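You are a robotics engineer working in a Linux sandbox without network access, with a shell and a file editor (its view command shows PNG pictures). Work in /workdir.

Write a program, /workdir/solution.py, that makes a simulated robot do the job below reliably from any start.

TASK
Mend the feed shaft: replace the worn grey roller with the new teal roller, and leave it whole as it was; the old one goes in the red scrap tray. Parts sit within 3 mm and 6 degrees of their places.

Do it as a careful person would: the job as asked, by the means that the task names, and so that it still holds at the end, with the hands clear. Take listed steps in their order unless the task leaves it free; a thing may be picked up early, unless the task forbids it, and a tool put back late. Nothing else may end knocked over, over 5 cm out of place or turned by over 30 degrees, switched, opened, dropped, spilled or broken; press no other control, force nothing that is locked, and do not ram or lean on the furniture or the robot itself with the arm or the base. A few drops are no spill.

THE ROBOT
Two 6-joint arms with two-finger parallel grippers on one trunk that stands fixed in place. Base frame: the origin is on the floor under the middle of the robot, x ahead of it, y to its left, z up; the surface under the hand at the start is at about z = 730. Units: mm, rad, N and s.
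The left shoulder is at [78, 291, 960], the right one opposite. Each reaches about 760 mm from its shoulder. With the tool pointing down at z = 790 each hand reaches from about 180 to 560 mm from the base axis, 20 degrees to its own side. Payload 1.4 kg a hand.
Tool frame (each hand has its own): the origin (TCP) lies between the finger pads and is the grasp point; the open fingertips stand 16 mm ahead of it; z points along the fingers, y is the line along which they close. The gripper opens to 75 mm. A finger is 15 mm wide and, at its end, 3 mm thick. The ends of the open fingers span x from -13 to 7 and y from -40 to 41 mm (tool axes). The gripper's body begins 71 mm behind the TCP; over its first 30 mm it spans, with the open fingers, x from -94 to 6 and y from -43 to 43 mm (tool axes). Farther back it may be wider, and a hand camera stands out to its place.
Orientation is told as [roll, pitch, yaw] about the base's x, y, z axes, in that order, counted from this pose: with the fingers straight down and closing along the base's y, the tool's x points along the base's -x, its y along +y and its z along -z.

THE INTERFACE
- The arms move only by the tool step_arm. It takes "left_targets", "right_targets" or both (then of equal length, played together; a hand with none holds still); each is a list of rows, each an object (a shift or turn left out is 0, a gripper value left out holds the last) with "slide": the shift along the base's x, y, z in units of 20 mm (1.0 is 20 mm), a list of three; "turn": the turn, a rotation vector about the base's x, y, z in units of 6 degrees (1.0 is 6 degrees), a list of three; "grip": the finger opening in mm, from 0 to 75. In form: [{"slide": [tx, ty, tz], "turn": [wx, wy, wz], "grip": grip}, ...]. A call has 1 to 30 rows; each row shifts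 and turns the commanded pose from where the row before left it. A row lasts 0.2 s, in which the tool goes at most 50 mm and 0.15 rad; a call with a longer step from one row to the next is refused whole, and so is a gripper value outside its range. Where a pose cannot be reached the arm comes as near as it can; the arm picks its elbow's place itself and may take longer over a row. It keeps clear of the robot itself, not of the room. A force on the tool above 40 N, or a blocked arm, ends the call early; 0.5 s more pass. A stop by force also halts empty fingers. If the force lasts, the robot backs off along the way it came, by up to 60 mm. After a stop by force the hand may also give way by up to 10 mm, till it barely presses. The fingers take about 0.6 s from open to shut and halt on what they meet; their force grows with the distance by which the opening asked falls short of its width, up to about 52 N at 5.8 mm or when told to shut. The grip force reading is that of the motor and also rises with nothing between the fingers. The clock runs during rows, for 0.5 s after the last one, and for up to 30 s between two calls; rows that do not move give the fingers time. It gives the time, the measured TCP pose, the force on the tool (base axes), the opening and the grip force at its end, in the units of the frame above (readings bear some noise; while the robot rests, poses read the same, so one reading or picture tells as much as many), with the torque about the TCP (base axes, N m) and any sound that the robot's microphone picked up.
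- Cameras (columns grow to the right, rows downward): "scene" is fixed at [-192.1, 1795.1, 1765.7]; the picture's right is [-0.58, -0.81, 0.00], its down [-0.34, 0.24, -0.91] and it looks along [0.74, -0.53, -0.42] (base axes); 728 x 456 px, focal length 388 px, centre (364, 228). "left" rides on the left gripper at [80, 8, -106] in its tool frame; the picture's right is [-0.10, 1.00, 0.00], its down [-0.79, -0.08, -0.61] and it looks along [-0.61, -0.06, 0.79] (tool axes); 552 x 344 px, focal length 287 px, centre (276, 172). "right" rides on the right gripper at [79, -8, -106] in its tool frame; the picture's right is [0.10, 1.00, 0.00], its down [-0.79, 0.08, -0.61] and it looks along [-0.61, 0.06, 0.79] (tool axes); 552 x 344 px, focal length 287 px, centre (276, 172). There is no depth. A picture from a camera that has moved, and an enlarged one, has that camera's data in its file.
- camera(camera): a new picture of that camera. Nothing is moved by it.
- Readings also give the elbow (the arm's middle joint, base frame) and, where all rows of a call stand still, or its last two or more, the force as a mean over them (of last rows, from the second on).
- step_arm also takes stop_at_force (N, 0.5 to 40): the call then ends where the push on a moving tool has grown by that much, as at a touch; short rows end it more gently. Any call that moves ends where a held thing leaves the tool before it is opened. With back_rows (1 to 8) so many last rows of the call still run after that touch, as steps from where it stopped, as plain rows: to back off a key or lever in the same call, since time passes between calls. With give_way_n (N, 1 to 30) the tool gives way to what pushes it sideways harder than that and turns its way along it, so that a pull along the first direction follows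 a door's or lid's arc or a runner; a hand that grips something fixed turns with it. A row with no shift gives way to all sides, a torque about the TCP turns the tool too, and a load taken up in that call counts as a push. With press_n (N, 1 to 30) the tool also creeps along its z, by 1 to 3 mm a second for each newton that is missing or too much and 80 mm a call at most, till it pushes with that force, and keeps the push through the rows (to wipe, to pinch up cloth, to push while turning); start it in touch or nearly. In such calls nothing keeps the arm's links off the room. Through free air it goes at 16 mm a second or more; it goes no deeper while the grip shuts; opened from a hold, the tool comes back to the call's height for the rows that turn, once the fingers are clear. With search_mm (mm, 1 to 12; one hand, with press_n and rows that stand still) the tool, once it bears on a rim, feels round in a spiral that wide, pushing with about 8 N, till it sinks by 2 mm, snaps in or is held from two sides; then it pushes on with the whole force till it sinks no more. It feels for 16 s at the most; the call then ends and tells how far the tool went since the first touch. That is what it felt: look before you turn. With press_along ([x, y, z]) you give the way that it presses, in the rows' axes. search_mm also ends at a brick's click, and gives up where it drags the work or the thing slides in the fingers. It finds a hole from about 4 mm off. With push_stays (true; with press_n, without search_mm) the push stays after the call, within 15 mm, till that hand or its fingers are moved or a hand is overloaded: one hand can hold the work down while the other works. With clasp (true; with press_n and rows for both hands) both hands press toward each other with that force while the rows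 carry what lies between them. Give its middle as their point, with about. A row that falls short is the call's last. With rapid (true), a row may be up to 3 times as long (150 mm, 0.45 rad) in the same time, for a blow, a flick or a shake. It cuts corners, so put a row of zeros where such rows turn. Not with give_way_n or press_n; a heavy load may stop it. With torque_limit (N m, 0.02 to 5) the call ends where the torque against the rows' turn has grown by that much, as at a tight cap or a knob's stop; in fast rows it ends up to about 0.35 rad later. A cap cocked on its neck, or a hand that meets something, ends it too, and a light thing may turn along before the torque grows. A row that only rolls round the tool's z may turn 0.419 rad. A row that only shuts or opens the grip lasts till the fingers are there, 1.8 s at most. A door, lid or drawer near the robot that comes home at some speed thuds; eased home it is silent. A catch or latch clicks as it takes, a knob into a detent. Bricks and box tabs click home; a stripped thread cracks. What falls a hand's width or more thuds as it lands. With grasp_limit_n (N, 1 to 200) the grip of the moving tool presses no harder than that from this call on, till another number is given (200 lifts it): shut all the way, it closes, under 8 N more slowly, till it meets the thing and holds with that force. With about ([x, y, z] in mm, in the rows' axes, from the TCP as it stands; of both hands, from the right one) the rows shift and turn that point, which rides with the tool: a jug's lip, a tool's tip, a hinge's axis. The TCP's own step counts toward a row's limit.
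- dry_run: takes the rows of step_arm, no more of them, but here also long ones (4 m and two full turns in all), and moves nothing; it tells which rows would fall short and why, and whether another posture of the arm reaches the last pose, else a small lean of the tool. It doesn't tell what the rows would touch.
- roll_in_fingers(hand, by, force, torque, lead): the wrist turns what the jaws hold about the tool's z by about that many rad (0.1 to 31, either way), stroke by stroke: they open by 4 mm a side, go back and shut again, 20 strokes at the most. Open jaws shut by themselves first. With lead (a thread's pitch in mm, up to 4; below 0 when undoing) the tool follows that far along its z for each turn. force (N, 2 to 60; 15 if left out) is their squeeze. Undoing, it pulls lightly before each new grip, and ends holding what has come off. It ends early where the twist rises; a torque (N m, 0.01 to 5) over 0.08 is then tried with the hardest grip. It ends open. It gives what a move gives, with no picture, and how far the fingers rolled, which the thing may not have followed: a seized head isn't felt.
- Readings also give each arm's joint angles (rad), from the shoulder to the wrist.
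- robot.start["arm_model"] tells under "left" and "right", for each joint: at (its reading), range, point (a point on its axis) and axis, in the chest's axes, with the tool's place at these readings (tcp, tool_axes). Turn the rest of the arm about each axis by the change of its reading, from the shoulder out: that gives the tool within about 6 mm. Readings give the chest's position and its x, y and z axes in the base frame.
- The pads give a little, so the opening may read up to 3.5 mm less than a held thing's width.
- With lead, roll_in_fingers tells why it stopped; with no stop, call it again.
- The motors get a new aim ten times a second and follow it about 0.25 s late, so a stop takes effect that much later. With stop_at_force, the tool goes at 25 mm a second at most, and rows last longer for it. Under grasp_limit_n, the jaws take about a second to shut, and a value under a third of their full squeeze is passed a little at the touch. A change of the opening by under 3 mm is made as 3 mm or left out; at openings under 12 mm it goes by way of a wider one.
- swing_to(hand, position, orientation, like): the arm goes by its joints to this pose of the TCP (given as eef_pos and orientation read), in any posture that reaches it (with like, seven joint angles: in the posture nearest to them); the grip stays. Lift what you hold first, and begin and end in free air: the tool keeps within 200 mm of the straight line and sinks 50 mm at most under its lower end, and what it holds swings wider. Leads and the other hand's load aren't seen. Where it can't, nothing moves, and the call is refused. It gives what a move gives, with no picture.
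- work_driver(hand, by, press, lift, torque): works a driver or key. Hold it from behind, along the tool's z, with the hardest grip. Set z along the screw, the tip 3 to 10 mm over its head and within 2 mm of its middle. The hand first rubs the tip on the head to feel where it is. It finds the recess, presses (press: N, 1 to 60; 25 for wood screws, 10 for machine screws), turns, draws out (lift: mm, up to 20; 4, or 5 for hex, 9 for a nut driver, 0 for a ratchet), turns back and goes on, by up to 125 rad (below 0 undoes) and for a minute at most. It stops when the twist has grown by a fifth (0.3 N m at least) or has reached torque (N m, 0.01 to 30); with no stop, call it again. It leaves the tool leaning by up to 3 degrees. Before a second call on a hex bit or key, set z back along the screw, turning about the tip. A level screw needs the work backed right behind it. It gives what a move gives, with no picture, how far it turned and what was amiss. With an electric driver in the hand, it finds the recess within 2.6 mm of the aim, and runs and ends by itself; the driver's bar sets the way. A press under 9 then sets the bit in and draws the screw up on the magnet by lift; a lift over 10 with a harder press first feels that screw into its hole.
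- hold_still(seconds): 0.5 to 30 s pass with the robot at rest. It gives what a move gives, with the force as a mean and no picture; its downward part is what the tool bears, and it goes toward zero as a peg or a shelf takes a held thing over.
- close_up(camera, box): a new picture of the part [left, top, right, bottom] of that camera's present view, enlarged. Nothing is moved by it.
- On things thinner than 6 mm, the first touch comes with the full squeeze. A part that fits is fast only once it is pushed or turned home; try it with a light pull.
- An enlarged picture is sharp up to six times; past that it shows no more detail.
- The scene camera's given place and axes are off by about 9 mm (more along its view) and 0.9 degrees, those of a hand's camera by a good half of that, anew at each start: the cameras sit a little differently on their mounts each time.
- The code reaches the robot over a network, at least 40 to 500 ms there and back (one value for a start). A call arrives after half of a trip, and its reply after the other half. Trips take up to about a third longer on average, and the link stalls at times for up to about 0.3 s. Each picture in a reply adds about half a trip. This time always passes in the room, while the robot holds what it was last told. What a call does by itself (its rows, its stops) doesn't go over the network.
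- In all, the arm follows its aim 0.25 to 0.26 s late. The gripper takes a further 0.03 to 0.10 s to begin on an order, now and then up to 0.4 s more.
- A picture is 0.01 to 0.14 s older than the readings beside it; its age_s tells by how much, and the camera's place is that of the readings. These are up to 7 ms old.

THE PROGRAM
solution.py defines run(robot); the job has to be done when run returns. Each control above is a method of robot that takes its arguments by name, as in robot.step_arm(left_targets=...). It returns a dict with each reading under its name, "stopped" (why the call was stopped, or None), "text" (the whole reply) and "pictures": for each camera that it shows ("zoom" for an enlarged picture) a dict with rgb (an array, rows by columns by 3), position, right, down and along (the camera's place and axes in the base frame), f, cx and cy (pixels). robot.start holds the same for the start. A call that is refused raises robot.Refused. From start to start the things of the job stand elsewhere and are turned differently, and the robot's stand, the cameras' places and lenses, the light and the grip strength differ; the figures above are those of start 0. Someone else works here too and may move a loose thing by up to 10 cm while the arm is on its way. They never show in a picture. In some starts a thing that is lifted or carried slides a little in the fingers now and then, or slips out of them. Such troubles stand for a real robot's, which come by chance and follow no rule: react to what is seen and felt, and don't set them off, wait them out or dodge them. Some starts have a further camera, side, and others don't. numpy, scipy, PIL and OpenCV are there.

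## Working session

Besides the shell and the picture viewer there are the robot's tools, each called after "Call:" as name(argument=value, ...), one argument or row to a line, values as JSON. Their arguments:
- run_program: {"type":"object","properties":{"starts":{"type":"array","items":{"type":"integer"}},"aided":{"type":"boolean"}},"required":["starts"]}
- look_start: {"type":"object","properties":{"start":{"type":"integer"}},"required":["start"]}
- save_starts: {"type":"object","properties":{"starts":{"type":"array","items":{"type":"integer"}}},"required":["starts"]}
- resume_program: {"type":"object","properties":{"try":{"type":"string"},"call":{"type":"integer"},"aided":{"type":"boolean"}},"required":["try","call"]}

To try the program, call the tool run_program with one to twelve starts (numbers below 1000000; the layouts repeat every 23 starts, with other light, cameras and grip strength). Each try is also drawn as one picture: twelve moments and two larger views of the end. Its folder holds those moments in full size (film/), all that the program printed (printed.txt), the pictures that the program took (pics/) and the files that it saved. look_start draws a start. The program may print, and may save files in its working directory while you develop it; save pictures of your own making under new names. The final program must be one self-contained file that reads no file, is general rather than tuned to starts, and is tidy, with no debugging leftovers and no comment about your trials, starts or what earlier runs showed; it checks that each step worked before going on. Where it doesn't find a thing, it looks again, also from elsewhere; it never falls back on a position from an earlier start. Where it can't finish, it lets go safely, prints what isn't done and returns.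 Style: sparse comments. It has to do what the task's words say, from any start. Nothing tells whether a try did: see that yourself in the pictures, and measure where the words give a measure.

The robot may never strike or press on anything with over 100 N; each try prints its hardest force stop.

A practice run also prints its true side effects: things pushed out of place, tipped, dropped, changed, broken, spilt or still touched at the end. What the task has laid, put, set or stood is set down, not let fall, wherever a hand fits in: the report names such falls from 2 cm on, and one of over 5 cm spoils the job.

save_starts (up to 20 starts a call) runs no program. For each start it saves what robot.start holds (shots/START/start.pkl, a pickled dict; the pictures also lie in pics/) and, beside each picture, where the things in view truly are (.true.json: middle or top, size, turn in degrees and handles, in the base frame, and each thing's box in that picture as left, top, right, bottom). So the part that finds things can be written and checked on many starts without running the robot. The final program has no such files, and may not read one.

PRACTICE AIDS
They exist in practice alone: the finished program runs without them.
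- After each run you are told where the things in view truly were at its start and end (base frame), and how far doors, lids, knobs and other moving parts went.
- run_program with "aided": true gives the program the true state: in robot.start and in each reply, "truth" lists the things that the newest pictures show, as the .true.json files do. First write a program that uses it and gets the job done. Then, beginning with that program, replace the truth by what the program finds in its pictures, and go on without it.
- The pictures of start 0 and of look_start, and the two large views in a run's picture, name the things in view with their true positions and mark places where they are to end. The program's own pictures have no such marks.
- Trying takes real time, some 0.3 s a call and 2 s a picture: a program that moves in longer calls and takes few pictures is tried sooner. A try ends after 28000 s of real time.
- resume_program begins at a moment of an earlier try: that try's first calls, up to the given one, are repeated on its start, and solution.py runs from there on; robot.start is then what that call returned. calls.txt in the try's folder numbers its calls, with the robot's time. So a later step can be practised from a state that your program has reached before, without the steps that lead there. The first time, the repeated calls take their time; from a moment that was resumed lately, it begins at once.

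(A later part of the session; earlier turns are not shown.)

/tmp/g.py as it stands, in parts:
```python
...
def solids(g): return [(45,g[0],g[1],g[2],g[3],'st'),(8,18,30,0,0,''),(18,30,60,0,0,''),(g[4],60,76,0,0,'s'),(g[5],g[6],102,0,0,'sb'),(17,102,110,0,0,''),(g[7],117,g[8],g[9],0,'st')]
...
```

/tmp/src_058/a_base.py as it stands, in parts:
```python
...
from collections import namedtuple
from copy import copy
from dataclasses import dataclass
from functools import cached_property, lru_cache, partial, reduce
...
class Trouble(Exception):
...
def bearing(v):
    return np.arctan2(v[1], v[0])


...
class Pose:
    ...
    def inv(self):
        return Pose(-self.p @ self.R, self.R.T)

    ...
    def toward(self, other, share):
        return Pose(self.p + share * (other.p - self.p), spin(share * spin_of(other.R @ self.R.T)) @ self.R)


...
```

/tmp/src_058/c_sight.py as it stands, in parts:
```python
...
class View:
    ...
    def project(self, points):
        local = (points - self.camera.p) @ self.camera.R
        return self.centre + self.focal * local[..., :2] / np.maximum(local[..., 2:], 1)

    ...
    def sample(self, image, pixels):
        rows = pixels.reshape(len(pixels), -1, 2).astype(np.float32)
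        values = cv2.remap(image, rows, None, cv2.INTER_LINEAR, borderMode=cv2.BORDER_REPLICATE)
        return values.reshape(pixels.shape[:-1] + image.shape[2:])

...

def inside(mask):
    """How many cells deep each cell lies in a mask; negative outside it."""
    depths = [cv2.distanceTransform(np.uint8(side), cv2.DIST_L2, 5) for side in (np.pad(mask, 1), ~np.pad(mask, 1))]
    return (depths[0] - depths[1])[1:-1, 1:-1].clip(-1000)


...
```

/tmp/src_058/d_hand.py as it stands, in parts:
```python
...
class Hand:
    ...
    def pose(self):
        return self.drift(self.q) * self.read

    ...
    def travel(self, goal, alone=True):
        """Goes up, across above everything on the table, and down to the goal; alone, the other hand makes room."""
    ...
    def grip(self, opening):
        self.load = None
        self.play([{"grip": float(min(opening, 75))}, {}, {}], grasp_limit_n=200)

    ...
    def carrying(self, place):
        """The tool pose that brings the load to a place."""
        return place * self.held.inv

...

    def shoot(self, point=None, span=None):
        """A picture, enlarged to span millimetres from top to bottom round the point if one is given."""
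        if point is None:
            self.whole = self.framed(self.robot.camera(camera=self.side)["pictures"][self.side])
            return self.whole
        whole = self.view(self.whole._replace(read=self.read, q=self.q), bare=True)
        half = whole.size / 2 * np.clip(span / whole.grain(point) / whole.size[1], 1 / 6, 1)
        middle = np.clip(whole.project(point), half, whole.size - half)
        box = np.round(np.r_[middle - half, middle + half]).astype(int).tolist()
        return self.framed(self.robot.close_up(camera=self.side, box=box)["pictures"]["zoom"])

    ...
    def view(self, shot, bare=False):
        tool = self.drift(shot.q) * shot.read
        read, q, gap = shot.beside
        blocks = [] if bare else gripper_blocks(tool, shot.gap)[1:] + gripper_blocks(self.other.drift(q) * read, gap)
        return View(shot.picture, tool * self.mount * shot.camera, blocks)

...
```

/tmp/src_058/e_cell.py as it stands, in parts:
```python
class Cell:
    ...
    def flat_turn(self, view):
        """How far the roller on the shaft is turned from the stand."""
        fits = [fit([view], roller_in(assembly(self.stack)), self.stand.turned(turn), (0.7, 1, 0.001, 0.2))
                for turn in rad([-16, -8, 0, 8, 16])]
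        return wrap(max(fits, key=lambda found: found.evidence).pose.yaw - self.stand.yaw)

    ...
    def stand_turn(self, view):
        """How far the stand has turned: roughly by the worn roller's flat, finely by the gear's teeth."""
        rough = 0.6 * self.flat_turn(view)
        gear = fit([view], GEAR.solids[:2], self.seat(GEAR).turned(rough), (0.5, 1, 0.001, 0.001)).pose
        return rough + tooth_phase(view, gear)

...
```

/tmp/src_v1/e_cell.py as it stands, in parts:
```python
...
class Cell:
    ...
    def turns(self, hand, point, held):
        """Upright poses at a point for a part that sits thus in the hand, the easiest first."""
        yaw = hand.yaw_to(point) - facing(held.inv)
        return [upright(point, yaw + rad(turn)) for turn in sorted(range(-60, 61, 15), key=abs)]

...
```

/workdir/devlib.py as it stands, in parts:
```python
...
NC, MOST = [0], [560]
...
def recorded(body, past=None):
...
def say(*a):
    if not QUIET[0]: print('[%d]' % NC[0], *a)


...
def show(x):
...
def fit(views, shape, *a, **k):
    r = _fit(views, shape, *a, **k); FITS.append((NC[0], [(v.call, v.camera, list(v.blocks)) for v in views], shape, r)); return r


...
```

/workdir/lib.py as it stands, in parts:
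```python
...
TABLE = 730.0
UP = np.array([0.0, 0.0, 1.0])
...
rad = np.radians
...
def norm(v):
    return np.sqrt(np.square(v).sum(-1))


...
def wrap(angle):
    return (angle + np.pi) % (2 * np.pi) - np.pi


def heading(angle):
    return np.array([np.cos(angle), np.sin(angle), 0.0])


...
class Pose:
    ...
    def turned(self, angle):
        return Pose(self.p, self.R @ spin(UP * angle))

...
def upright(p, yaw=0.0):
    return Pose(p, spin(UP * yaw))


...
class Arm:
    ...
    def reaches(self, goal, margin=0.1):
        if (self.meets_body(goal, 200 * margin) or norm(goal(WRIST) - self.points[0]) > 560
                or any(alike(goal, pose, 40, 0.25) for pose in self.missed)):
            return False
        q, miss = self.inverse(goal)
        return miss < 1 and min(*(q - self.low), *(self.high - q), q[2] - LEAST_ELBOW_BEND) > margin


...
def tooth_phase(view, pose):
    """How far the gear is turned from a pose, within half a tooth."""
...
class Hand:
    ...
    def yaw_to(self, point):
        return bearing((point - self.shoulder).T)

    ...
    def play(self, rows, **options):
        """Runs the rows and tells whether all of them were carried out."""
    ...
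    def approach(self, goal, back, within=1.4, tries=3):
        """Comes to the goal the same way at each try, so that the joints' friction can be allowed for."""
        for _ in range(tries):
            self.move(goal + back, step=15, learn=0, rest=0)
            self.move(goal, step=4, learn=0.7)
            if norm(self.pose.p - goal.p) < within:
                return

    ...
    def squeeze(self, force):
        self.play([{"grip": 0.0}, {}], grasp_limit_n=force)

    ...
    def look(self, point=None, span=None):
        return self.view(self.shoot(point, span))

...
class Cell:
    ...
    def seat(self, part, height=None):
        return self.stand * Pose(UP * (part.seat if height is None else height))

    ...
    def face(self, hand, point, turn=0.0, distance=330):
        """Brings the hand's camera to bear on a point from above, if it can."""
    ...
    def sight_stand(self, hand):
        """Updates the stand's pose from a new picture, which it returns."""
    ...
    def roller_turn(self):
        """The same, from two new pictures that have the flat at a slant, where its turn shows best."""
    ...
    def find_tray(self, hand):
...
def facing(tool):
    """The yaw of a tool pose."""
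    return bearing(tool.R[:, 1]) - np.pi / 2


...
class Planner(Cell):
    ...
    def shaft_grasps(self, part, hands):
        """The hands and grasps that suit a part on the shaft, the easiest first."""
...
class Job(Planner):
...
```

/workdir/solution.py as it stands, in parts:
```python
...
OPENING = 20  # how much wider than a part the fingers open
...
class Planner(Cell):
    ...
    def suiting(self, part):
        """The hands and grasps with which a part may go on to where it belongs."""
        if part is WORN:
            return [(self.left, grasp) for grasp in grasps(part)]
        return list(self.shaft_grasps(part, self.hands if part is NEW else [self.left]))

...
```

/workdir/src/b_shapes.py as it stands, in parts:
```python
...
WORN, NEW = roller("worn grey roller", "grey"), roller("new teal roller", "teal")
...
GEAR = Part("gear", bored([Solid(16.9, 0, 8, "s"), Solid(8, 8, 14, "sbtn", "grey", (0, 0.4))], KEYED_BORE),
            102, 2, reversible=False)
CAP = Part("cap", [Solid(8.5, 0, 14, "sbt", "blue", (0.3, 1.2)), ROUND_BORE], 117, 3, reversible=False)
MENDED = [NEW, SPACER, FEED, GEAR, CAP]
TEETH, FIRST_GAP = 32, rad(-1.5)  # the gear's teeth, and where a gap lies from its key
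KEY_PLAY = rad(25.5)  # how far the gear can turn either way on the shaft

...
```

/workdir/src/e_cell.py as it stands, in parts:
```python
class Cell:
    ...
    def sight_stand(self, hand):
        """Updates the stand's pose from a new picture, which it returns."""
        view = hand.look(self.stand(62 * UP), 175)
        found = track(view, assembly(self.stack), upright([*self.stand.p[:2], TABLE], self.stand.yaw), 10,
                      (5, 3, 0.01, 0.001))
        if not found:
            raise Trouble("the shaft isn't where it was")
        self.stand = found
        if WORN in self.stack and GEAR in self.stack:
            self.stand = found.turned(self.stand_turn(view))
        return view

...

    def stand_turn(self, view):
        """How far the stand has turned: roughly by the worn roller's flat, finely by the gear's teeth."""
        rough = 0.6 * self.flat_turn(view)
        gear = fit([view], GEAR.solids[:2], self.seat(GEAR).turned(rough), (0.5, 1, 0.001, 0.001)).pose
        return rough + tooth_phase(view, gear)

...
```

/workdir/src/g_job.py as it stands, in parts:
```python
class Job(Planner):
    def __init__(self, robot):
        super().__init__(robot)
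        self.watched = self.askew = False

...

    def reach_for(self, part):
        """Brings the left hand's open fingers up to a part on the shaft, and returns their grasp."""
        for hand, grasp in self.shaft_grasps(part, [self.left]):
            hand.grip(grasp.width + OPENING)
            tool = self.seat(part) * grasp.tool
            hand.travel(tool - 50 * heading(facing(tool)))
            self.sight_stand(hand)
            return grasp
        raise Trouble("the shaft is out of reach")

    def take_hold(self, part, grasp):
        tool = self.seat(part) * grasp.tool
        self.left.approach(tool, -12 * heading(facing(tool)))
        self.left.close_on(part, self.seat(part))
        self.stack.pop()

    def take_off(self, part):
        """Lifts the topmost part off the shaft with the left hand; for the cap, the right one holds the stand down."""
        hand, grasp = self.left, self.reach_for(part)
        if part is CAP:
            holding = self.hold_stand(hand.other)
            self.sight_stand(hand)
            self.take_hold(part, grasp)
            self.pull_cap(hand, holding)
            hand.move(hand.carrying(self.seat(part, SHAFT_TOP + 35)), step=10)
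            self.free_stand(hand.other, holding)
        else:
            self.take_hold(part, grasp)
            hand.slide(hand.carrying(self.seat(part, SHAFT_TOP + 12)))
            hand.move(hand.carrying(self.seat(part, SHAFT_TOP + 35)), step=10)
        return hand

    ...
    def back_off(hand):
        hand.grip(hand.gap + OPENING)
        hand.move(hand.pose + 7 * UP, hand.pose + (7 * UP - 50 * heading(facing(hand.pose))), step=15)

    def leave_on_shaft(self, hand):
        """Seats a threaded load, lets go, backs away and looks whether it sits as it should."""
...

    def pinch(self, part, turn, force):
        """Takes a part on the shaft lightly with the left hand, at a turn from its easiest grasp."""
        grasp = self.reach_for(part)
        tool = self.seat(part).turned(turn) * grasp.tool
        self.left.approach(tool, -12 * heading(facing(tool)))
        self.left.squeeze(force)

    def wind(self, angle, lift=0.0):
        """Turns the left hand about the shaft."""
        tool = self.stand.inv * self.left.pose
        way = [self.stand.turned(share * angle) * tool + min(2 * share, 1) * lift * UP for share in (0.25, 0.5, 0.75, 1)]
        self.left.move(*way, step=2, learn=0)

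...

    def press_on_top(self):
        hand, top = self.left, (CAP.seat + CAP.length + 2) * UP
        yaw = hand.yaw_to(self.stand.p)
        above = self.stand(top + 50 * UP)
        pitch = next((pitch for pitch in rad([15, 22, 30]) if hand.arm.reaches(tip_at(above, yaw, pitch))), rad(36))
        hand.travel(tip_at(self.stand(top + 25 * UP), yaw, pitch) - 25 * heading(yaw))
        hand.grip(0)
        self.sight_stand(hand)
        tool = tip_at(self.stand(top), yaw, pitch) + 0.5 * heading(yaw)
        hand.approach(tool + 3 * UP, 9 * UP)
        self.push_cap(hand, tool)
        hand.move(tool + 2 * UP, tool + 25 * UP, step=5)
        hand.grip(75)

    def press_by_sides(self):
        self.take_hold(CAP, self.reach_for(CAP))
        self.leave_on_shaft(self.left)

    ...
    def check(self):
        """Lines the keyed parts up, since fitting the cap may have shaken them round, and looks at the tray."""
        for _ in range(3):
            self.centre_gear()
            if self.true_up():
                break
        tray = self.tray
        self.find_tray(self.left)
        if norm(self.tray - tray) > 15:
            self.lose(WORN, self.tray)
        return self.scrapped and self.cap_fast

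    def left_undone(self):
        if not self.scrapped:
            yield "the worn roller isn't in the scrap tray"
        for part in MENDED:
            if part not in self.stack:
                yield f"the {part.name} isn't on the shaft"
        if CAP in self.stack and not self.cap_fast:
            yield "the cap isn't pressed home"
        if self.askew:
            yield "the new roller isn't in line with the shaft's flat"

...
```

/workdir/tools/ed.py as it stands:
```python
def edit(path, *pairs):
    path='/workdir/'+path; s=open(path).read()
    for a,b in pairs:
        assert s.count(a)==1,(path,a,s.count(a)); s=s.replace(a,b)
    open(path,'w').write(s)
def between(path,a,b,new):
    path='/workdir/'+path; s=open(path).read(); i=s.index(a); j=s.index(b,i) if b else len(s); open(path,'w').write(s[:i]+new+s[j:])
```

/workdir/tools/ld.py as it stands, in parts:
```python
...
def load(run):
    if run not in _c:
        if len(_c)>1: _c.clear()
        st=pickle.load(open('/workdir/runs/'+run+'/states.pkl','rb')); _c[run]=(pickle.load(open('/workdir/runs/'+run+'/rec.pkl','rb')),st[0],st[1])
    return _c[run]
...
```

```bash
cd /workdir && cat src/f_plan.py; cat runs/072_start106/log.txt | head -60; cat /tmp/ed.py; cat /tmp/fk.sh
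```

```text
OPENING = 20  # how much wider than a part the fingers open

# the tool's pose in the part's frame, the part's width there, and a penalty for being off square
Grasp = namedtuple("Grasp", "tool width skew")


def grasps(part):
    """The ways of holding an upright part by its sides."""
    radius, flat = part.body.radius, part.body.flat

    def grasp(yaw, width, centre=0.0, skew=0.0):
        return Grasp(tip_at([centre, 0, part.hold] - 3 * heading(yaw), yaw, part.pitch), width, skew)

    if not part.flatted:
        return [grasp(rad(yaw), 2 * radius) for yaw in (range(15, 360, 30) if part.keyed else range(0, 360, 10))]
    return ([grasp(rad(end + skew), 2 * radius, skew=rad(abs(skew)) / 4)
             for end in (0, 180) for skew in (-22, -11, 0, 11, 22)]
            + [grasp(rad(yaw), radius + flat, (flat - radius) / 2) for yaw in (-90, 90)])


def loose_grasps(part, place):
    """The ways of taking a part by its sides or ends however it lies, with the fingertips just clear of the surface."""
    floor, middle = part.foot(place)[2], UP * (part.body.low + part.body.high) / 2
    lean = bearing(place.axis if abs(place.axis[2]) < 0.99 else place.R[:, 0])
    for yaw, pitch in product(lean + rad(np.arange(0, 360, 10)), rad([52, 45, 36, 25, 10, -10, -25])):
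        axes = attitude(yaw, pitch)
        across = axes[:, 1] @ place.R
        by_ends, skew = abs(across[2]) > 0.7, min(abs(across[2]), norm(across[:2]))
        if skew < (0.25 if by_ends else 0.1):
            extent = (part.corners - middle) @ across
            tool = Pose(place(middle + across * (extent.max() + extent.min()) / 2) - 9 * axes[:, 2], axes)
            tool += UP * max(floor + 2.5 - tool([TIP, TIP * [-1, 1, 1]])[:, 2].min(), 0)
            on_corner = part.flatted and 0.38 < abs(across[0]) < 0.99
            yield Grasp(place.inv * tool, np.ptp(extent), 3 * skew + 0.5 * by_ends + 0.6 * on_corner)


def release_pitches(part, held, standing, either_end):
    """Tool pitches at which a part that is let go ends standing, or else on its side, as (its lean, pitch)."""
    if abs(held.axis[1]) > 0.7:
        return [] if standing else [(0, rad(25)), (0, rad(10))]
    level, options = np.arctan2(-held.axis[0], -held.axis[2]), set()
    turns, leeway = ((0, 180)[:1 + either_end], 25) if standing else ((-90, 90), 7 if part is GEAR else 18)
    for best, (low, high) in product(wrap(level + rad(turns)), rad([(-38, 56), (-32, 50), (-26, 44), (-20, 38)])):
        options.add((abs(best - np.clip(best, low, high)), np.clip(best, low, high)))
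    return sorted(option for option in options if option[0] < rad(leeway))


def all_release_pitches(part, held):
    return [pitch for standing in (True, False) for _, pitch in release_pitches(part, held, standing, part.reversible)]


def facing(tool):
    """The yaw of a tool pose."""
    return bearing(tool.R[:, 1]) - np.pi / 2


def strain(hand, tool, lean=0.0):
    """How far a tool pose is turned from the arm's easiest yaw."""
    return abs(wrap(facing(tool) - hand.yaw_to(tool.p) - lean))


def stretch(hand, spots, yaws, pitch):
    """How far tool poses at these spots and yaws lie outside the arm's comfortable range."""
    ways = np.stack([np.cos(yaws), np.sin(yaws)], -1)
    wrist, camera = (spots[:, None, :2] + ways * (attitude(0, pitch) @ point)[0] for point in (WRIST, CAMERA))
    away = norm(wrist - hand.shoulder[:2])
    return np.max([away - 480 - 130 * min(pitch, 0), 240 - away, 240 - camera[..., 0], 0 * away], 0) / 40


def settled(part, axes):
    """How a part comes to rest when it is let go so turned."""
    if part.reversible and axes[2, 2] < -0.7:
        axes = axes * [1, -1, -1]
    return swing(axes[:, 2], UP) @ axes if axes[2, 2] > 0.7 else axes


class Planner(Cell):
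    def touches(self, points, margin, part=None):
        """Which points come within a margin of the loose things other than a part."""
        hit = self.over_tray(points, 8 + margin) & (points[:, 2] < TABLE + 38) & (part is not WORN)
        for other, place in self.places.items():
            if other is not part:
                near = norm((points - place(other.middle))[:, :2]) < other.body.radius + margin
                hit |= near & (points[:, 2] < place(other.corners)[:, 2].max() + 4 + margin)
        return hit

    def fits(self, hand, tool, gap, part, landing=False):
        """Whether the hand can come down to a pose and touch nothing but the part; a landing needs more room."""
        if strain(hand, tool) > rad(80) or norm((tool.p - hand.other.home.p)[:2]) < 225:
            return False
        points, margin = tool(gripper_points(round(gap))), max(7 - 2 * self.setbacks, 1) + 5 * landing
        height = points[:, 2] - TABLE
        apart = norm((points - self.stand.p)[:, :2]) - margin
        hit = (height < -4) | (apart < 22) & (height < 140 + margin) | (apart < 46) & (height < 20 + margin)
        hit |= self.touches(points, margin, part) & ~(self.over_tray(points, -12) & self.over_tray(tool.p[None], -12))
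        room, board = self.table.at(points)
        if landing:
            hit |= (room < 4) & (board > -24) & (height < BOARD) | self.unknown_ground(points)
            hit |= self.table.foreign[self.table.index(points)] & (height < 38)
        else:
            hit |= (board > 0) & (height < BOARD - 3 - self.setbacks)
            hit |= self.unknown_ground(points) & (norm(points[:, :2]) > norm(tool.p[:2]) + 70)
        return (not hit.any() and hand.arm.reaches(tool, 0.14 if landing else 0.1)
                and hand.arm.reaches(tool + 60 * UP, 0.09 if landing else 0.05))

    def spots(self, part):
        """Free places on the table or the board, the handiest first."""
        spots = self.stand.p + grid((260, 14), (420, 14), (0, 1))
        room, board = self.table.at(spots)
        spots[:, 2] = TABLE + BOARD * (board > 0)
        room, apart = np.maximum(room, board - 4), norm(spots - self.stand.p)
        good = (room > part.body.radius + 16) & (apart > 88) & ~self.over_tray(spots, 35)
        good &= (norm(spots[:, :2]) < norm(self.stand.p[:2]) + 40) | (board > 0)
        for other, place in self.places.items():
            if other is not part:
                good &= norm((spots - place(other.middle))[:, :2]) > max(56 - 4 * self.setbacks, 44)
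        for point in self.avoided:
            good &= norm((spots - point)[:, :2]) > 45
        cost = apart - 3 * np.minimum(room, 50) - np.minimum(self.table.inland[self.table.index(spots)], 125)
        cost += 0.3 * np.abs(norm((spots - self.left.shoulder)[:, :2]) - 450)
        return spots[good][np.argsort(cost[good])]

    def landings(self, hand, part, held, gap, pitch, spots):
        """Poses at which the hand, so pitched, can let go of a part that sits thus in its fingers."""
        options = sorted(product(range(len(spots)), range(-60, 61, 10)), key=lambda pair: pair[0] + pair[1] ** 2 / 50)
        for index, turn in options:
            spot = spots[index]
            place = part.resting(spot, attitude(hand.yaw_to(spot) + rad(turn), pitch) @ held.R)
            if self.fits(hand, place * held.inv, gap + OPENING, part, landing=len(spots) > 1):
                yield place

    def landing_in_tray(self, hand):
        for pitch in all_release_pitches(WORN, hand.held):
            for place in self.landings(hand, WORN, hand.held, hand.gap, pitch, [self.tray]):
                return place
        raise Trouble("the tray is out of reach")

    def shaft_grasps(self, part, hands):
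        """The hands and grasps that suit a part on the shaft, the easiest first."""
        options = []
        for hand, grasp in product(hands, grasps(part)):
            lean = -np.sign(hand.shoulder[1]) * rad(10 + 15 * self.variation)
            options.append((strain(hand, self.seat(part) * grasp.tool, lean) + grasp.skew, hand, grasp))
        for cost, hand, grasp in sorted(options, key=lambda option: option[0]):
            tools = [self.seat(part, height) * grasp.tool for height in (part.seat, SHAFT_TOP + 30)]
            tools.append(tools[0] - 50 * heading(facing(tools[0])))
            if cost < rad(52) and all(hand.arm.reaches(tool) for tool in tools):
                yield hand, grasp

    def suiting(self, part):
        """The hands and grasps with which a part may go on to where it belongs."""
        if part is WORN:
            return [(self.left, grasp) for grasp in grasps(part)]
        return list(self.shaft_grasps(part, self.hands if part is NEW else [self.left]))

    def taker(self, part, place, suiting, limit=70):
        """The first of these hands and grasps that can take the part where it stands, and the part's pose."""
        options = [(hand, grasp, place) for hand, grasp in suiting if stands(place)]
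        if not part.keyed:
            options = [(hand, grasp, upright(place.p, place.yaw + rad(turn)))
                       for hand, grasp, _ in options[:1] for turn in sorted(range(-180, 180, 10), key=abs)]
        for most, (hand, grasp, place) in product((40, limit), options):
            tool = place * grasp.tool
            if strain(hand, tool) < rad(most) and self.fits(hand, tool, grasp.width + OPENING, part):
                return hand, grasp, place
        return None

    def either_end(self, part):
        """Whether a part may be stood on either end, as they are alike and it isn't known which was its top."""
        return part.reversible and self.places[part].axis @ self.tops.get(part, UP) < 0.5

    def next_effort(self, part, axes, suiting, spots, yaws):
        """How awkward the next grasp is after letting go at each spot and yaw; axes is the part's turn at yaw zero."""
        standing = axes[2, 2] > 0.7
        if not standing:
            ways = [(hand, yaws + bearing(-end * axes[:, 2]), 0)
                    for hand in self.hands for end in (1, -1)[:1 + self.either_end(part)]]
        elif part.keyed:
            ways = [(hand, yaws + facing(Pose(R=axes) * grasp.tool), grasp.skew) for hand, grasp in suiting]
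        else:
            ways = [(self.left, 0 * yaws + self.left.yaw_to(spots)[:, None], 0)]
        return np.min([wrap(yaw - hand.yaw_to(spots)[:, None]) ** 2 + skew
                       + stretch(hand, spots, yaw, part.pitch if standing else rad(45)) for hand, yaw, skew in ways], 0)

    def relays(self, part, source, suiting, standing):
        """The ways to move a part and leave it standing, or else lying, as (hand, grasp, landing), easiest first."""
        spots, turns, options = self.spots(part), rad(np.arange(-70, 71, 10)), []
        spots = np.vstack([spots[:30:2], spots[30::3]])
        awkward = np.linspace(0, 0.4, len(spots))[:, None] + 0.5 * turns ** 2
        for hand, grasp in product(self.hands, loose_grasps(part, source)):
            tool, pitches = source * grasp.tool, release_pitches(part, grasp.tool.inv, standing, self.either_end(part))
            if not pitches or not self.fits(hand, tool, grasp.width + OPENING, part):
                continue
            effort = 0.5 * strain(hand, tool) ** 2 + 0.2 * abs(tool.axis[2] + 0.8) + grasp.skew + awkward
            yaws = hand.yaw_to(spots)[:, None] + turns
            for lean, pitch in pitches:
                axes = settled(part, attitude(0, pitch) @ grasp.tool.inv.R)
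                costs = effort + 2 * (lean + stretch(hand, spots, yaws, pitch))
                costs += self.next_effort(part, axes, suiting, spots, yaws)
                options += [(row.min(), hand, grasp, spot, yaw[row.argmin()], pitch)
                            for row, spot, yaw in zip(costs, spots, yaws)]
        for _, hand, grasp, spot, yaw, pitch in sorted(options, key=lambda option: option[0])[:6000]:
            place = part.resting(spot, attitude(yaw, pitch) @ grasp.tool.inv.R)
            if self.fits(hand, place * grasp.tool, grasp.width + OPENING, part, landing=True):
                yield hand, grasp, place

    def plan_relay(self, part):
        """A hand, grasp and landing after which the part can be taken where it belongs, or at least be stood up."""
        source, suiting = self.places[part], self.suiting(part)
        for standing in (True, False):
            first, tried = None, [source]
            for hand, grasp, place in islice(self.relays(part, source, suiting, standing), 400):
                rest = part.resting(part.foot(place), settled(part, place.R))
                if len(tried) > 30 or any(alike(rest, other, 25, 0.15) for other in tried):
                    continue
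                if self.taker(part, rest, suiting, 55) if standing else any(self.relays(part, rest, suiting, True)):
                    return hand, grasp, place
                first, tried = first or (hand, grasp, place), tried + [rest]
            if first:
                return first
        self.lose(part, source(part.middle))
        self.tops.pop(part, None)
        raise Trouble(f"the {part.name} is out of reach")

    def holding_pose(self, hand):
        """Where the hand's shut fingertips press on the stand's foot from the side."""
        for turn, pitch in product((0, 12, -10, 24, 36), (55, 45)):
            yaw = hand.yaw_to(self.stand.p) + rad(turn)
            axes = attitude(yaw, rad(pitch), rad(-90))
            tool = Pose(self.stand.p + (BASE_TOP + 2) * UP - 19 * heading(yaw) - 16 * axes[:, 2], axes)
            points = tool(gripper_points(0)) - 12 * heading(yaw)
            if hand.arm.reaches(tool, 0.05) and not self.touches(points, 8).any():
                return tool
        raise Trouble("the stand can't be held down")

    def lookouts(self, hand, tools, gap):
        """Poses from which the other hand sees the shaft's tip from the side, clear of this one at these poses."""
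        taken = KDTree(np.vstack([tool(gripper_points(round(gap))) for tool in tools]))
        links, arm = KDTree(np.vstack([hand.arm.skeleton(tool) for tool in tools])), hand.other.arm
        for distance, spread, pitch in product((310, 350, 400), (75, 65, 85, 55, 100, 45), (28, 22, 38, 14)):
            yaw = facing(tools[0]) + np.sign(hand.shoulder[1]) * rad(spread)
            pose = looking_at(self.stand.p + 75 * UP, distance, yaw, rad(pitch), rad(40))
            points = pose(gripper_points(75))
            if (taken.query(points)[0].min() > 25 and self.clear_above(points) and arm.reaches(pose, 0.05)
                    and links.query(arm.skeleton(pose))[0].min() > 125):
                yield pose
[324]    wind 54 [18, 24, 27, 3] 839.0 [-1.  2. -0.]
[325]    wind -26 [15, 18, 2, 3] 839.0 [ 2.  0. -1.]
[327] centred [15, 19, 2, 3] 839.0 [ 2. -1. -1.] True
[334]    wind -22 [15, 19, -20, 3] 840.0 [-4. -1. -1.]
[343]    wind 54 [18, 30, 27, 3] 839.0 [-1.  2. -2.]
[344]    wind -26 [18, 30, 2, 3] 840.0 [-3.  1. -1.]
[346] centred [18, 29, 2, 3] 839.0 [ 2. -2. -1.] True
[355]    wind 20 [18, 30, 21, 3] 840.0 [-1.  1. -1.]
[364]    wind 54 [21, 33, 27, 3] 839.0 [-2.  1.  0.]
[365]    wind -26 [19, 27, 2, 3] 839.0 [ 5. -2.  1.]
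[367] centred [19, 27, 2, 3] 839.0 [ 4. -0. -1.] True
[376]    wind -10 [19, 27, -9, 3] 840.0 [-4.  0. -2.]
  ! 387 stopped in row 9 (left hand): the held thing left the tool 
[387]    wind 54 [21, 34, 27, 3] 839.0 [1. 2. 0.]
[388]    wind -26 [21, 34, 3, 3] 840.0 [-1.  1.  0.]
[390] centred [21, 34, 2, 3] 839.0 [ 2. -1. -1.] True
[397]    wind 8 [21, 34, 10, 3] 840.0 [ 3. -1.  0.]
[408]    wind 54 [27, 40, 31, 7] 839.0 [-1.  0.  0.]
[409]    wind -26 [26, 36, 2, 7] 839.0 [ 3. -2.  0.]
[411] centred [26, 36, 1, 7] 839.0 [ 2. -0.  0.] True
[411] cpu 2 MB 187
def edit(path, *pairs):
    path='/workdir/'+path; s=open(path).read()
    for a,b in pairs:
        assert s.count(a)==1,(path,a,s.count(a)); s=s.replace(a,b)
    open(path,'w').write(s)
def between(path,a,b,new):
    path='/workdir/'+path; s=open(path).read(); i=s.index(a); j=s.index(b,i) if b else len(s); open(path,'w').write(s[:i]+new+s[j:])
#!/bin/bash
# fk.sh A B opts : two ranges in parallel
cd /workdir; export OMP_NUM_THREADS=1 OPENBLAS_NUM_THREADS=1; a=$1; b=$2; shift; shift
python3 fake.py $a "$@" > /tmp/f1.txt 2>&1 & python3 fake.py $b "$@" > /tmp/f2.txt 2>&1; wait; cat /tmp/f1.txt /tmp/f2.txt
```

```bash
cd /workdir && cp -r src /tmp/src_072 && python3 - <<'E'
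exec(open('/tmp/ed.py').read())
between('src/g_job.py', '    def pinch(self, part, turn, force):', '    def press_on_top(self):', '''    def wind_roller(self, *turns):
        """Takes the new roller on the shaft at the first of these turns, and winds it slowly to each of the others."""
        hand, grasp = self.left, self.reach_for(NEW)
        tool = self.seat(NEW).turned(turns[0]) * grasp.tool
        hand.approach(tool, -12 * heading(facing(tool)))
        hand.squeeze(20)
        tool = self.stand.turned(turns[0]).inv * hand.pose
        for start, end in zip(turns, turns[1:]):
            way = np.linspace(start, end, 2 + int(abs(end - start) / rad(2.5)))[1:]
            hand.move(*[self.stand.turned(turn) * tool for turn in way], step=2, learn=0)
        self.back_off(hand)

    def true_up(self):
        """Turns the new roller back, and with it what rests on it, if it has turned within its key's play."""
        for tries_left in range(3 * (self.setbacks < 6), -1, -1):
            turn = self.roller_turn()
            self.askew = abs(turn) > rad(4)
            if not (self.askew and tries_left):
                return
            self.wind_roller(turn, 0)

    def centre_gear(self):
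        """Winds the parts under the cap through the keys' play and back, so that the gear's own key centres it."""
        self.wind_roller(self.roller_turn(), KEY_PLAY, -KEY_PLAY, 0)

''')
between('src/g_job.py', '        for _ in range(3):\n            self.centre_gear()', '        tray = self.tray\n        self.find_tray(self.left)\n        if norm(self.tray - tray)', '''        self.centre_gear()
        self.true_up()
''')
edit('src/b_shapes.py', ('KEY_PLAY = rad(25.5)  # how far the gear can turn either way on the shaft', 'KEY_PLAY = rad(22)  # how far the keyed parts turn freely either way on the shaft'))
E
cat > exp3.py <<'E'
MOST[0] = 1500
NAMES = 'new teal roller', 'spacer', 'feed roller', 'drive gear', 'feed shaft stand'
SEEN = {}


def yaws(c):
    SEEN.update({t['name']: t for t in c.left.robot.last.get('truth', []) if 'centre' in t})
    return [int(SEEN[n]['yaw']) + 91 if n in SEEN else None for n in NAMES], SEEN['drive gear']['centre'][2], c.left.force.round(0)


LOUD = [0]
_move = Hand.move


def move(h, *a, **k):
    r = _move(h, *a, **k)
    if LOUD[0] and k.get('step') == 2: say('   moved', *yaws(h.robot.job), 'tool %.1f' % np.degrees(facing(h.pose)))
    return r


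Hand.move = move


def spoil(c, angle):
    grasp = c.reach_for(GEAR); tool = c.seat(GEAR) * grasp.tool
    c.left.approach(tool, -12 * heading(facing(tool))); c.left.squeeze(4)
    tool = c.stand.inv * c.left.pose
    c.left.move(*[c.stand.turned(s * angle) * tool + min(2 * s, 1) * 2 * UP for s in (.25, .5, .75, 1)], step=2, learn=0)
    c.back_off(c.left)


def body(c):
    hand = c.left; hand.look()
    if CAP not in c.stack: c.stack.append(CAP)
    say('stand yaw', np.degrees(c.stand.yaw), *yaws(c))
    for k, turn in enumerate((0, -22, 20, -11, 11)):
        if turn:
            spoil(c, rad(turn)); say('spoilt', *yaws(c))
        LOUD[0] = 1; c.centre_gear(); LOUD[0] = 0
        say('centred', *yaws(c), c.cap_fast)
        c.face(hand, c.stand(70 * UP), 0, 290); view = c.sight_stand(hand)
        gear = fit([view], GEAR.solids[:2], c.seat(GEAR), (0.5, 1, 0.001, 0.001)).pose
        say('phase %.1f' % np.degrees(tooth_phase(view, gear)), *yaws(c))


run = recorded(body, ("runs/066_start106", 315))
E
./build.sh devlib.py exp3.py
```

```text
(no output)
```

Call:
resume_program(
  try="066_start106",
  call=315,
  aided=true,
)

```text
start 106: the program ran to its end; ended at 865 s after 138 calls; force stops 0; side effects: none; picture: runs/073_start106/film.png
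truly, at the start (base frame, mm): feed shaft stand middle [473.0, 148.0, 792.0], turned -91.0 degrees; new teal roller middle [398.0, -24.0, 754.0], turned 161.0 degrees; shaft spacer middle [473.0, 148.0, 798.0], turned -91.0 degrees; feed roller middle [473.0, 148.0, 819.0], turned -91.0 degrees; drive gear middle [473.0, 148.0, 839.0], turned -91.0 degrees; retaining cap middle [473.0, 148.0, 854.0], turned -91.0 degrees; worn grey roller middle [476.0, 148.0, 775.0], turned -91.0 degrees; scrap top [422.0, 336.0, 734.0], turned -95.0 degrees; roller board middle [380.0, -96.0, 734.0], turned -73.0 degrees; red scrap tray middle [422.0, 336.0, 746.0], turned -95.0 degrees; feed shaft leaflet middle [665.0, 167.0, 863.0], turned -95.0 degrees
truly, at the end (base frame, mm): feed shaft stand middle [473.0, 149.0, 792.0], turned -90.0 degrees; bronze bush middle [474.0, 149.0, 755.0], turned -94.0 degrees; new teal roller middle [477.0, 149.0, 775.0], turned -90.0 degrees; shaft spacer middle [474.0, 149.0, 798.0], turned -90.0 degrees; feed roller middle [474.0, 149.0, 819.0], turned -85.0 degrees; drive gear middle [473.0, 149.0, 839.0], turned -96.0 degrees; retaining cap middle [473.0, 149.0, 854.0], turned -94.0 degrees; worn grey roller middle [423.0, 338.0, 749.0], turned -63.0 degrees; scrap top [424.0, 336.0, 734.0], turned -95.0 degrees; red scrap tray middle [424.0, 336.0, 746.0], turned -95.0 degrees; feed shaft leaflet middle [665.0, 167.0, 863.0], turned -95.0 degrees; roller board middle [381.0, -96.0, 734.0], turned -73.0 degrees
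```

```bash
cd /workdir; cat runs/073_start106/log.txt
```

```text
[316] stand yaw 178.1051166594909 [-1, None, 3, 0, 1] 839.0 [ 3. -2.  0.]
[319]    flat_turn -1.9
[322]    flat_turn -2.5
[331]    moved [23, None, 27, 24, 1] 839.0 [-4.  2.  2.] tool -2.8
[332]    moved [-19, None, -15, -18, 1] 839.0 [-3.  0.  1.] tool -45.3
[333]    moved [1, None, 6, 2, 1] 839.0 [1. 1. 3.] tool -24.9
[335] centred [1, None, 5, 2, 1] 839.0 [ 4. -1. -2.] True
[337] phase 1.4 [1, None, 5, 2, 1] 839.0 [-3.  1.  0.]
[346] spoilt [1, None, 5, -21, 1] 839.0 [ 3. -1. -1.]
[349]    flat_turn 0.6
[352]    flat_turn -0.3
[361]    moved [23, None, 27, 1, 1] 839.0 [-4.  1.  3.] tool -2.1
[362]    moved [-20, None, -14, -26, 1] 839.0 [-2.  0.  3.] tool -44.9
[363]    moved [0, None, 6, -25, 1] 839.0 [ 1. -1.  3.] tool -24.4
[365] centred [0, None, 6, -25, 1] 839.0 [ 2. -1. -2.] True
[367] phase -2.8 [0, None, 6, -25, 1] 839.0 [-3.  1. -1.]
[376] spoilt [0, None, 5, -6, 1] 839.0 [ 3. -2.  0.]
[379]    flat_turn -0.5
[382]    flat_turn -0.7
[389]    moved [23, None, 28, 17, 1] 839.0 [-0.  1.  1.] tool -2.0
[390]    moved [-20, None, -15, -23, 1] 839.0 [-2. -0.  1.] tool -44.7
[391]    moved [1, None, 6, -3, 1] 839.0 [-3.  1.  2.] tool -23.9
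[393] centred [1, None, 6, -3, 1] 839.0 [ 4. -1. -2.] True
[395] phase -3.8 [1, None, 6, -3, 1] 839.0 [-4.  2. -0.]
[404] spoilt [1, None, 6, -13, 1] 839.0 [ 3. -2. -0.]
[407]    flat_turn 0.3
[410]    flat_turn 0.0
[419]    moved [23, None, 28, 10, 1] 839.0 [-4.  2.  2.] tool -2.3
[420]    moved [-19, None, -14, -25, 1] 839.0 [-4.  1.  2.] tool -45.0
[421]    moved [1, None, 7, -24, 1] 839.0 [ 1. -0.  3.] tool -24.3
[423] centred [1, None, 7, -24, 1] 839.0 [ 2. -1. -1.] True
[425] phase -1.9 [1, None, 7, -24, 1] 839.0 [-4.  1. -1.]
[434] spoilt [1, None, 6, -14, 1] 839.0 [ 3. -1. -1.]
[437]    flat_turn 0.8
[440]    flat_turn 0.2
[447]    moved [23, None, 27, 7, 1] 839.0 [-5.  2.  3.] tool -2.5
[448]    moved [-19, None, -14, -25, 1] 839.0 [-4.  1.  3.] tool -44.7
[449]    moved [1, None, 6, -5, 1] 839.0 [-1.  2.  6.] tool -24.2
[451] centred [1, None, 6, -5, 1] 839.0 [ 2. -1. -1.] True
[453] phase -5.6 [1, None, 6, -5, 1] 839.0 [-3.  1. -2.]
[453] cpu 5 MB 200
```

```bash
cd /workdir && cat > /tmp/g1.py <<'E'
import pickle, json, glob, sys
sys.path.insert(0,'/workdir')
from lib import *
class R: pass
for s in range(23):
    r=R(); r.start=pickle.load(open(f'shots/{s}/start.pkl','rb'))
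    t=None
    for f in glob.glob(f'shots/{s}/pics/*.true.json'):
        d=json.load(open(f)); d=d if isinstance(d,list) else d.get('things',d)
        for x in d:
            if x['name']=='feed shaft stand': t=x
    c=Job(r); p=np.array(t.get('centre',t.get('middle'))); c.stand=upright([p[0],p[1],TABLE],rad(t.get('yaw',t.get('turn'))-90))
    out=[]
    for hand,g in c.shaft_grasps(NEW,[c.left]):
        ok=[hand.arm.reaches(c.seat(NEW).turned(rad(a))*g.tool,0.05) for a in (-22,22)]
        out.append((round(np.degrees(facing(g.tool))),g.width,''.join('+' if o else '-' for o in ok)))
    print(s,p[:2],round(np.degrees(wrap(c.stand.yaw-np.pi))),'dir',round(np.degrees(c.left.yaw_to(c.stand.p))),out)
E
python3 /tmp/g1.py
```

```text
0 [500. 103.] -39 dir -24 [(-180, 36, '++'), (-169, 36, '++'), (-191, 36, '++'), (-158, 36, '++'), (-202, 36, '++')]
1 [480.  20.] 9 dir -34 [(-202, 36, '++'), (90, 28, '++'), (-191, 36, '++')]
2 [419. -61.] 39 dir -45 [(90, 28, '++')]
3 [466. -89.] -53 dir -44 [(-180, 36, '++'), (-191, 36, '++'), (-169, 36, '++'), (-202, 36, '++'), (-158, 36, '++')]
4 [465. 207.] -8 dir -13 [(-191, 36, '++'), (-202, 36, '++'), (-180, 36, '++'), (-169, 36, '++'), (-158, 36, '++')]
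5 [464.  80.] -9 dir -29 [(-202, 36, '++'), (-191, 36, '++'), (-180, 36, '++'), (-169, 36, '++')]
6 [513.  86.] 46 dir -25 [(90, 28, '++')]
7 [526.  65.] 5 dir -27 [(-202, 36, '++'), (-191, 36, '++'), (-180, 36, '++'), (90, 28, '++')]
8 [479.  37.] -46 dir -32 [(-180, 36, '++'), (-169, 36, '++'), (-191, 36, '++'), (-158, 36, '++'), (-202, 36, '++')]
9 [442.  64.] 13 dir -32 [(90, 28, '++'), (-202, 36, '++'), (-191, 36, '++')]
10 [547.  94.] -43 dir -23 [(-169, 36, '++'), (-180, 36, '++'), (-158, 36, '++'), (-191, 36, '++'), (-202, 36, '++')]
11 [464.   1.] -8 dir -36 [(-202, 36, '++'), (-191, 36, '++'), (-180, 36, '++')]
12 [472. -76.] -34 dir -42 [(-202, 36, '++'), (-191, 36, '++'), (-180, 36, '++'), (-169, 36, '++'), (-158, 36, '++')]
13 [440.  51.] 78 dir -33 [(90, 28, '++'), (22, 36, '++'), (11, 36, '++')]
14 [473. 148.] -1 dir -20 [(-202, 36, '++'), (-191, 36, '++'), (-180, 36, '++'), (-169, 36, '++')]
15 [470. 191.] 35 dir -15 [(90, 28, '++'), (-202, 36, '++')]
16 [472.  -8.] 8 dir -37 [(90, 28, '++'), (-202, 36, '++'), (-191, 36, '++')]
17 [478.  63.] -18 dir -30 [(-202, 36, '++'), (-191, 36, '++'), (-180, 36, '++'), (-169, 36, '++'), (-158, 36, '++')]
18 [434.  35.] 4 dir -35 [(-202, 36, '++'), (-191, 36, '++'), (90, 28, '++'), (-180, 36, '++')]
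19 [478. 106.] -63 dir -25 [(-158, 36, '++'), (-169, 36, '++'), (-180, 36, '++'), (-191, 36, '++')]
20 [436. 214.] -5 dir -13 [(-191, 36, '++'), (-202, 36, '++'), (-180, 36, '++'), (-169, 36, '++'), (-158, 36, '++')]
21 [486. 103.] 3 dir -25 [(-202, 36, '++'), (-191, 36, '++'), (-180, 36, '++')]
22 [409.  12.] 102 dir -40 [(22, 36, '++'), (11, 36, '++'), (0, 36, '++'), (-11, 36, '++')]
```

```bash
cd /workdir && sed -i 's/c.shaft_grasps(NEW,\[c.left\])/[(h,g) for h,g in c.shaft_grasps(NEW,c.hands) if g.width>30][:4]/; s/out.append((round(np.degrees(facing(g.tool))),g.width,/out.append((hand.side[0],round(np.degrees(strain(hand,c.seat(NEW)*g.tool))),/' /tmp/g1.py && python3 /tmp/g1.py
```

```text
0 [500. 103.] -39 dir -24 [('l', 15, '++'), ('l', 4, '++'), ('l', 26, '++'), ('l', 7, '++')]
1 [480.  20.] 9 dir -34 [('r', 6, '++'), ('r', 18, '++'), ('l', 21, '++'), ('r', 29, '++')]
2 [419. -61.] 39 dir -45 [('r', 5, '++'), ('r', 17, '++'), ('r', 6, '++'), ('r', 28, '++')]
3 [466. -89.] -53 dir -44 [('l', 9, '++'), ('l', 21, '++'), ('l', 2, '++'), ('l', 32, '++')]
4 [465. 207.] -8 dir -13 [('l', 6, '++'), ('l', 17, '++'), ('l', 5, '++'), ('l', 16, '++')]
5 [464.  80.] -9 dir -29 [('l', 2, '++'), ('l', 9, '++'), ('l', 20, '++'), ('l', 31, '++')]
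6 [513.  86.] 46 dir -25 [('r', 6, '++'), ('r', 17, '++'), ('r', 6, '++'), ('r', 28, '++')]
7 [526.  65.] 5 dir -27 [('l', 10, '++'), ('r', 11, '++'), ('l', 21, '++'), ('r', 22, '++')]
8 [479.  37.] -46 dir -32 [('l', 14, '++'), ('l', 3, '++'), ('l', 25, '++'), ('l', 8, '++')]
9 [442.  64.] 13 dir -32 [('r', 9, '++'), ('r', 20, '++'), ('l', 23, '++'), ('r', 31, '++')]
10 [547.  94.] -43 dir -23 [('l', 9, '++'), ('l', 20, '++'), ('l', 2, '++'), ('l', 32, '++')]
11 [464.   1.] -8 dir -36 [('l', 7, '++'), ('l', 18, '++'), ('r', 23, '++'), ('l', 29, '++')]
12 [472. -76.] -34 dir -42 [('l', 14, '++'), ('l', 3, '++'), ('l', 8, '++'), ('l', 20, '++')]
13 [440.  51.] 78 dir -33 [('r', 14, '++'), ('r', 25, '++'), ('r', 36, '++'), ('r', 47, '++')]
14 [473. 148.] -1 dir -20 [('l', 3, '++'), ('l', 8, '++'), ('l', 20, '++'), ('l', 31, '++')]
15 [470. 191.] 35 dir -15 [('l', 28, '++')]
16 [472.  -8.] 8 dir -37 [('r', 5, '++'), ('r', 17, '++'), ('r', 28, '++'), ('l', 23, '++')]
17 [478.  63.] -18 dir -30 [('l', 11, '++'), ('l', 1, '++'), ('l', 12, '++'), ('l', 23, '++')]
18 [434.  35.] 4 dir -35 [('r', 16, '++'), ('l', 18, '++'), ('r', 27, '++'), ('l', 29, '++')]
19 [478. 106.] -63 dir -25 [('l', 16, '++'), ('l', 28, '++'), ('l', 39, '++'), ('l', 50, '++')]
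20 [436. 214.] -5 dir -13 [('l', 3, '++'), ('l', 14, '++'), ('l', 8, '++'), ('l', 19, '++')]
21 [486. 103.] 3 dir -25 [('l', 6, '++'), ('l', 17, '++'), ('r', 19, '++'), ('l', 28, '++')]
22 [409.  12.] 102 dir -40 [('l', 17, '++'), ('l', 28, '++'), ('l', 39, '++'), ('r', 39, '++')]
```

```bash
cd /workdir && python3 - <<'E'
exec(open('/tmp/ed.py').read())
edit('src/a_base.py', ('from copy import copy\n', 'from contextlib import contextmanager\nfrom copy import copy\n'))
edit('src/b_shapes.py', ('KEY_PLAY = rad(22)  # how far the keyed parts turn freely either way on the shaft',
     'ROLLER_PLAY, GEAR_PLAY = rad(22), rad(25.5)  # how far their keys let them turn either way on the shaft'))
edit('src/c_sight.py', ('def inside(mask):', '''def tooth_stripes(view, pose):
    """The light and shade of the gear's teeth seen from the side, as a wave that half a tooth's turn reverses."""
    angles = rad(np.arange(-34, 34.5, 0.5))
    towards = bearing(pose.inv(view.camera.p))
    arc = np.array([[16 * heading(towards + angle) + height * UP for angle in angles] for height in (3, 4, 5)])
    shade = np.log(view.sample(view.smooth, view.project(pose(arc))).mean((0, -1)) + 10)
    return np.average((shade - shade.mean()) * np.exp(1j * TEETH * angles), weights=np.hanning(len(angles)))


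def inside(mask):'''))
edit('src/e_cell.py', ('found.turned(self.stand_turn(view))', 'found.turned(self.gear_turn(view, 0.6 * self.flat_turn(view)))'),
     ('''    def stand_turn(self, view):
        """How far the stand has turned: roughly by the worn roller's flat, finely by the gear's teeth."""
        rough = 0.6 * self.flat_turn(view)
''', '''    def gear_turn(self, view, rough):
        """How far the gear on the shaft is turned from the stand, going by its teeth from a rough value."""
'''))
between('src/g_job.py', '    def reach_for(self, part):', '    def take_hold(', '''    def reach_for(self, part, options):
        """Brings open fingers up to a part on the shaft, and returns the hand and grasp chosen from the options."""
        for hand, grasp in options:
            hand.grip(grasp.width + OPENING)
            tool = self.seat(part) * grasp.tool
            hand.travel(tool - 50 * heading(facing(tool)))
            self.sight_stand(hand)
            return hand, grasp
        raise Trouble("the shaft is out of reach")

''')
edit('src/g_job.py', ('hand, grasp = self.left, self.reach_for(part)\n', 'hand, grasp = self.reach_for(part, self.shaft_grasps(part, [self.left]))\n'),
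     ('''        self.take_hold(CAP, self.reach_for(CAP))
        self.leave_on_shaft(self.left)''', '''        hand, grasp = self.reach_for(CAP, self.suiting(CAP))
        self.take_hold(CAP, grasp)
        self.leave_on_shaft(hand)'''))
between('src/g_job.py', '    def wind_roller(self, *turns):', '    def press_on_top(self):', '''    @contextmanager
    def pinching(self, part, turn):
        """Lightly holds a keyed part that sits on the shaft at this turn, by its round sides, and gives the hand."""
        options = [pair for pair in self.shaft_grasps(part, self.hands) if pair[1].width == 2 * part.body.radius]
        hand, grasp = self.reach_for(part, options)
        place = self.seat(part).turned(turn)
        hand.approach(place * grasp.tool, -12 * heading(facing(place * grasp.tool)))
        try:
            hand.squeeze(4 if part is GEAR else 20)
            hand.held = hand.pose.inv * place
            yield hand
        finally:
            self.back_off(hand)

    def turn_part(self, part, start, end):
        """Turns a part on the shaft. The roller carries round what rests on it; the gear is lifted to turn alone."""
        with self.pinching(part, start) as hand:
            place = self.seat(part) + 1.5 * UP * (part is GEAR)
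            hand.wind(place.turned(start))
            hand.wind(place.turned(end))

    def true_up(self):
        """Turns the new roller back if it has turned within its key's play."""
        for _ in range(3 * (self.setbacks < 6)):
            turn = self.roller_turn()
            if abs(turn) < rad(4):
                return
            self.turn_part(NEW, turn, 0)

    def try_gear(self, turn, sides):
        """Winds the roller through its play, and returns the side on which the gear stops short, if there is one."""
        with self.pinching(NEW, turn) as hand:
            for side in sides:
                stripes = []
                for angle in (ROLLER_PLAY - np.pi / TEETH, ROLLER_PLAY):
                    hand.wind(self.seat(NEW).turned(side * angle))
                    gear = hand.pose * hand.held + (GEAR.seat - NEW.seat) * UP
                    stripes.append(tooth_stripes(hand.look(gear(4 * UP), 45), gear))
                if (stripes[0] * np.conj(stripes[1])).real < -0.001:
                    return side
            hand.wind(self.seat(NEW))
        return 0

    def line_up(self):
        """Brings the keyed parts to the middle of their play, since fitting the cap may shake them round.

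        The cap hides the gear's key and its teeth look alike, so only a trial of its play shows that it is centred.
        """
        centred = False
        for attempt in range(7 * (self.setbacks < 8)):
            roller = self.roller_turn()
            self.face(self.left, self.stand(70 * UP), distance=290)
            gear = self.gear_turn(self.sight_stand(self.left), roller)
            if centred and max(abs(roller), abs(gear)) < rad(4):
                return True
            centred = False
            if abs(gear - roller) > rad(3):
                self.turn_part(GEAR, gear, roller)
            elif side := self.try_gear(roller, (-1, 1) if attempt % 2 else (1, -1)):
                self.turn_part(GEAR, side * GEAR_PLAY, side * ROLLER_PLAY)
            else:
                centred = True
        self.true_up()
        return False

''')
edit('src/g_job.py', ('''        """Lines the keyed parts up, since fitting the cap may have shaken them round, and looks at the tray."""
        self.centre_gear()
        self.true_up()
''', '''        """A last look at the shaft and the tray."""
        self.lined_up = self.lined_up or self.line_up()
'''), ('self.watched = self.askew = False', 'self.watched = self.lined_up = False'),
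('''        if self.askew:
            yield "the new roller isn't in line with the shaft's flat"''', '''        if self.stack == MENDED and not self.lined_up:
            yield "the keyed parts may not be in line with the shaft's flat"'''))
edit('src/d_hand.py', ('    def shoot(self, point=None', '''    def wind(self, place):
        """Turns what the fingers hold slowly to a place, so that loose things on it keep up."""
        start = self.pose * self.held
        shares = np.linspace(0, 1, 2 + int(abs(wrap(place.yaw - start.yaw)) / rad(2.5)))[1:]
        self.move(*[self.carrying(start.toward(place, share)) for share in shares], step=2, learn=0)

    def shoot(self, point=None'''))
E
cat > /tmp/exp_lu.py <<'E'
NAMES = 'new teal roller', 'feed roller', 'drive gear', 'feed shaft stand'
SEEN = {}


def yaws(c):
    SEEN.update({t['name']: t for t in c.left.robot.last.get('truth', []) if 'centre' in t})
    return [round(np.degrees(wrap(rad(SEEN[n]['yaw'] - 90) - c.stand.yaw))) if n in SEEN else None for n in NAMES]


_stripes = tooth_stripes


def tooth_stripes(view, pose):
    r = _stripes(view, pose); say('   stripes %.3f %.0f' % (abs(r), np.degrees(np.angle(r))), yaws(JOB[0])); return r


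JOB = []
for _name in ('turn_part', 'try_gear', 'gear_turn', 'line_up'):
    def _w(c, *a, _f=getattr(Job, _name), _n=_name):
        JOB[:] = [c]; r = _f(c, *a)
        if _n != 'gear_turn' or NEW in c.stack:
            say('  ', _n, *[('%.1f' % np.degrees(x)) if isinstance(x, float) else show(x) for x in a + (r,)], yaws(c))
        return r
    setattr(Job, _name, _w)
E
cat /tmp/exp_lu.py > exp3.py; cat >> exp3.py <<'E'


MOST[0] = 1500


def body(c):
    c.left.look()
    if CAP not in c.stack: c.stack.append(CAP)
    for turn in (0, -21, 12, -6):
        say('--- spoil', turn)
        if turn: c.turn_part(GEAR, 0., rad(turn))
        c.line_up()


run = recorded(body, ("runs/066_start106", 315))
E
./build.sh devlib.py exp3.py; grep -n "askew\|KEY_PLAY\|stand_turn" solution.py
```

```text
(no output)
```

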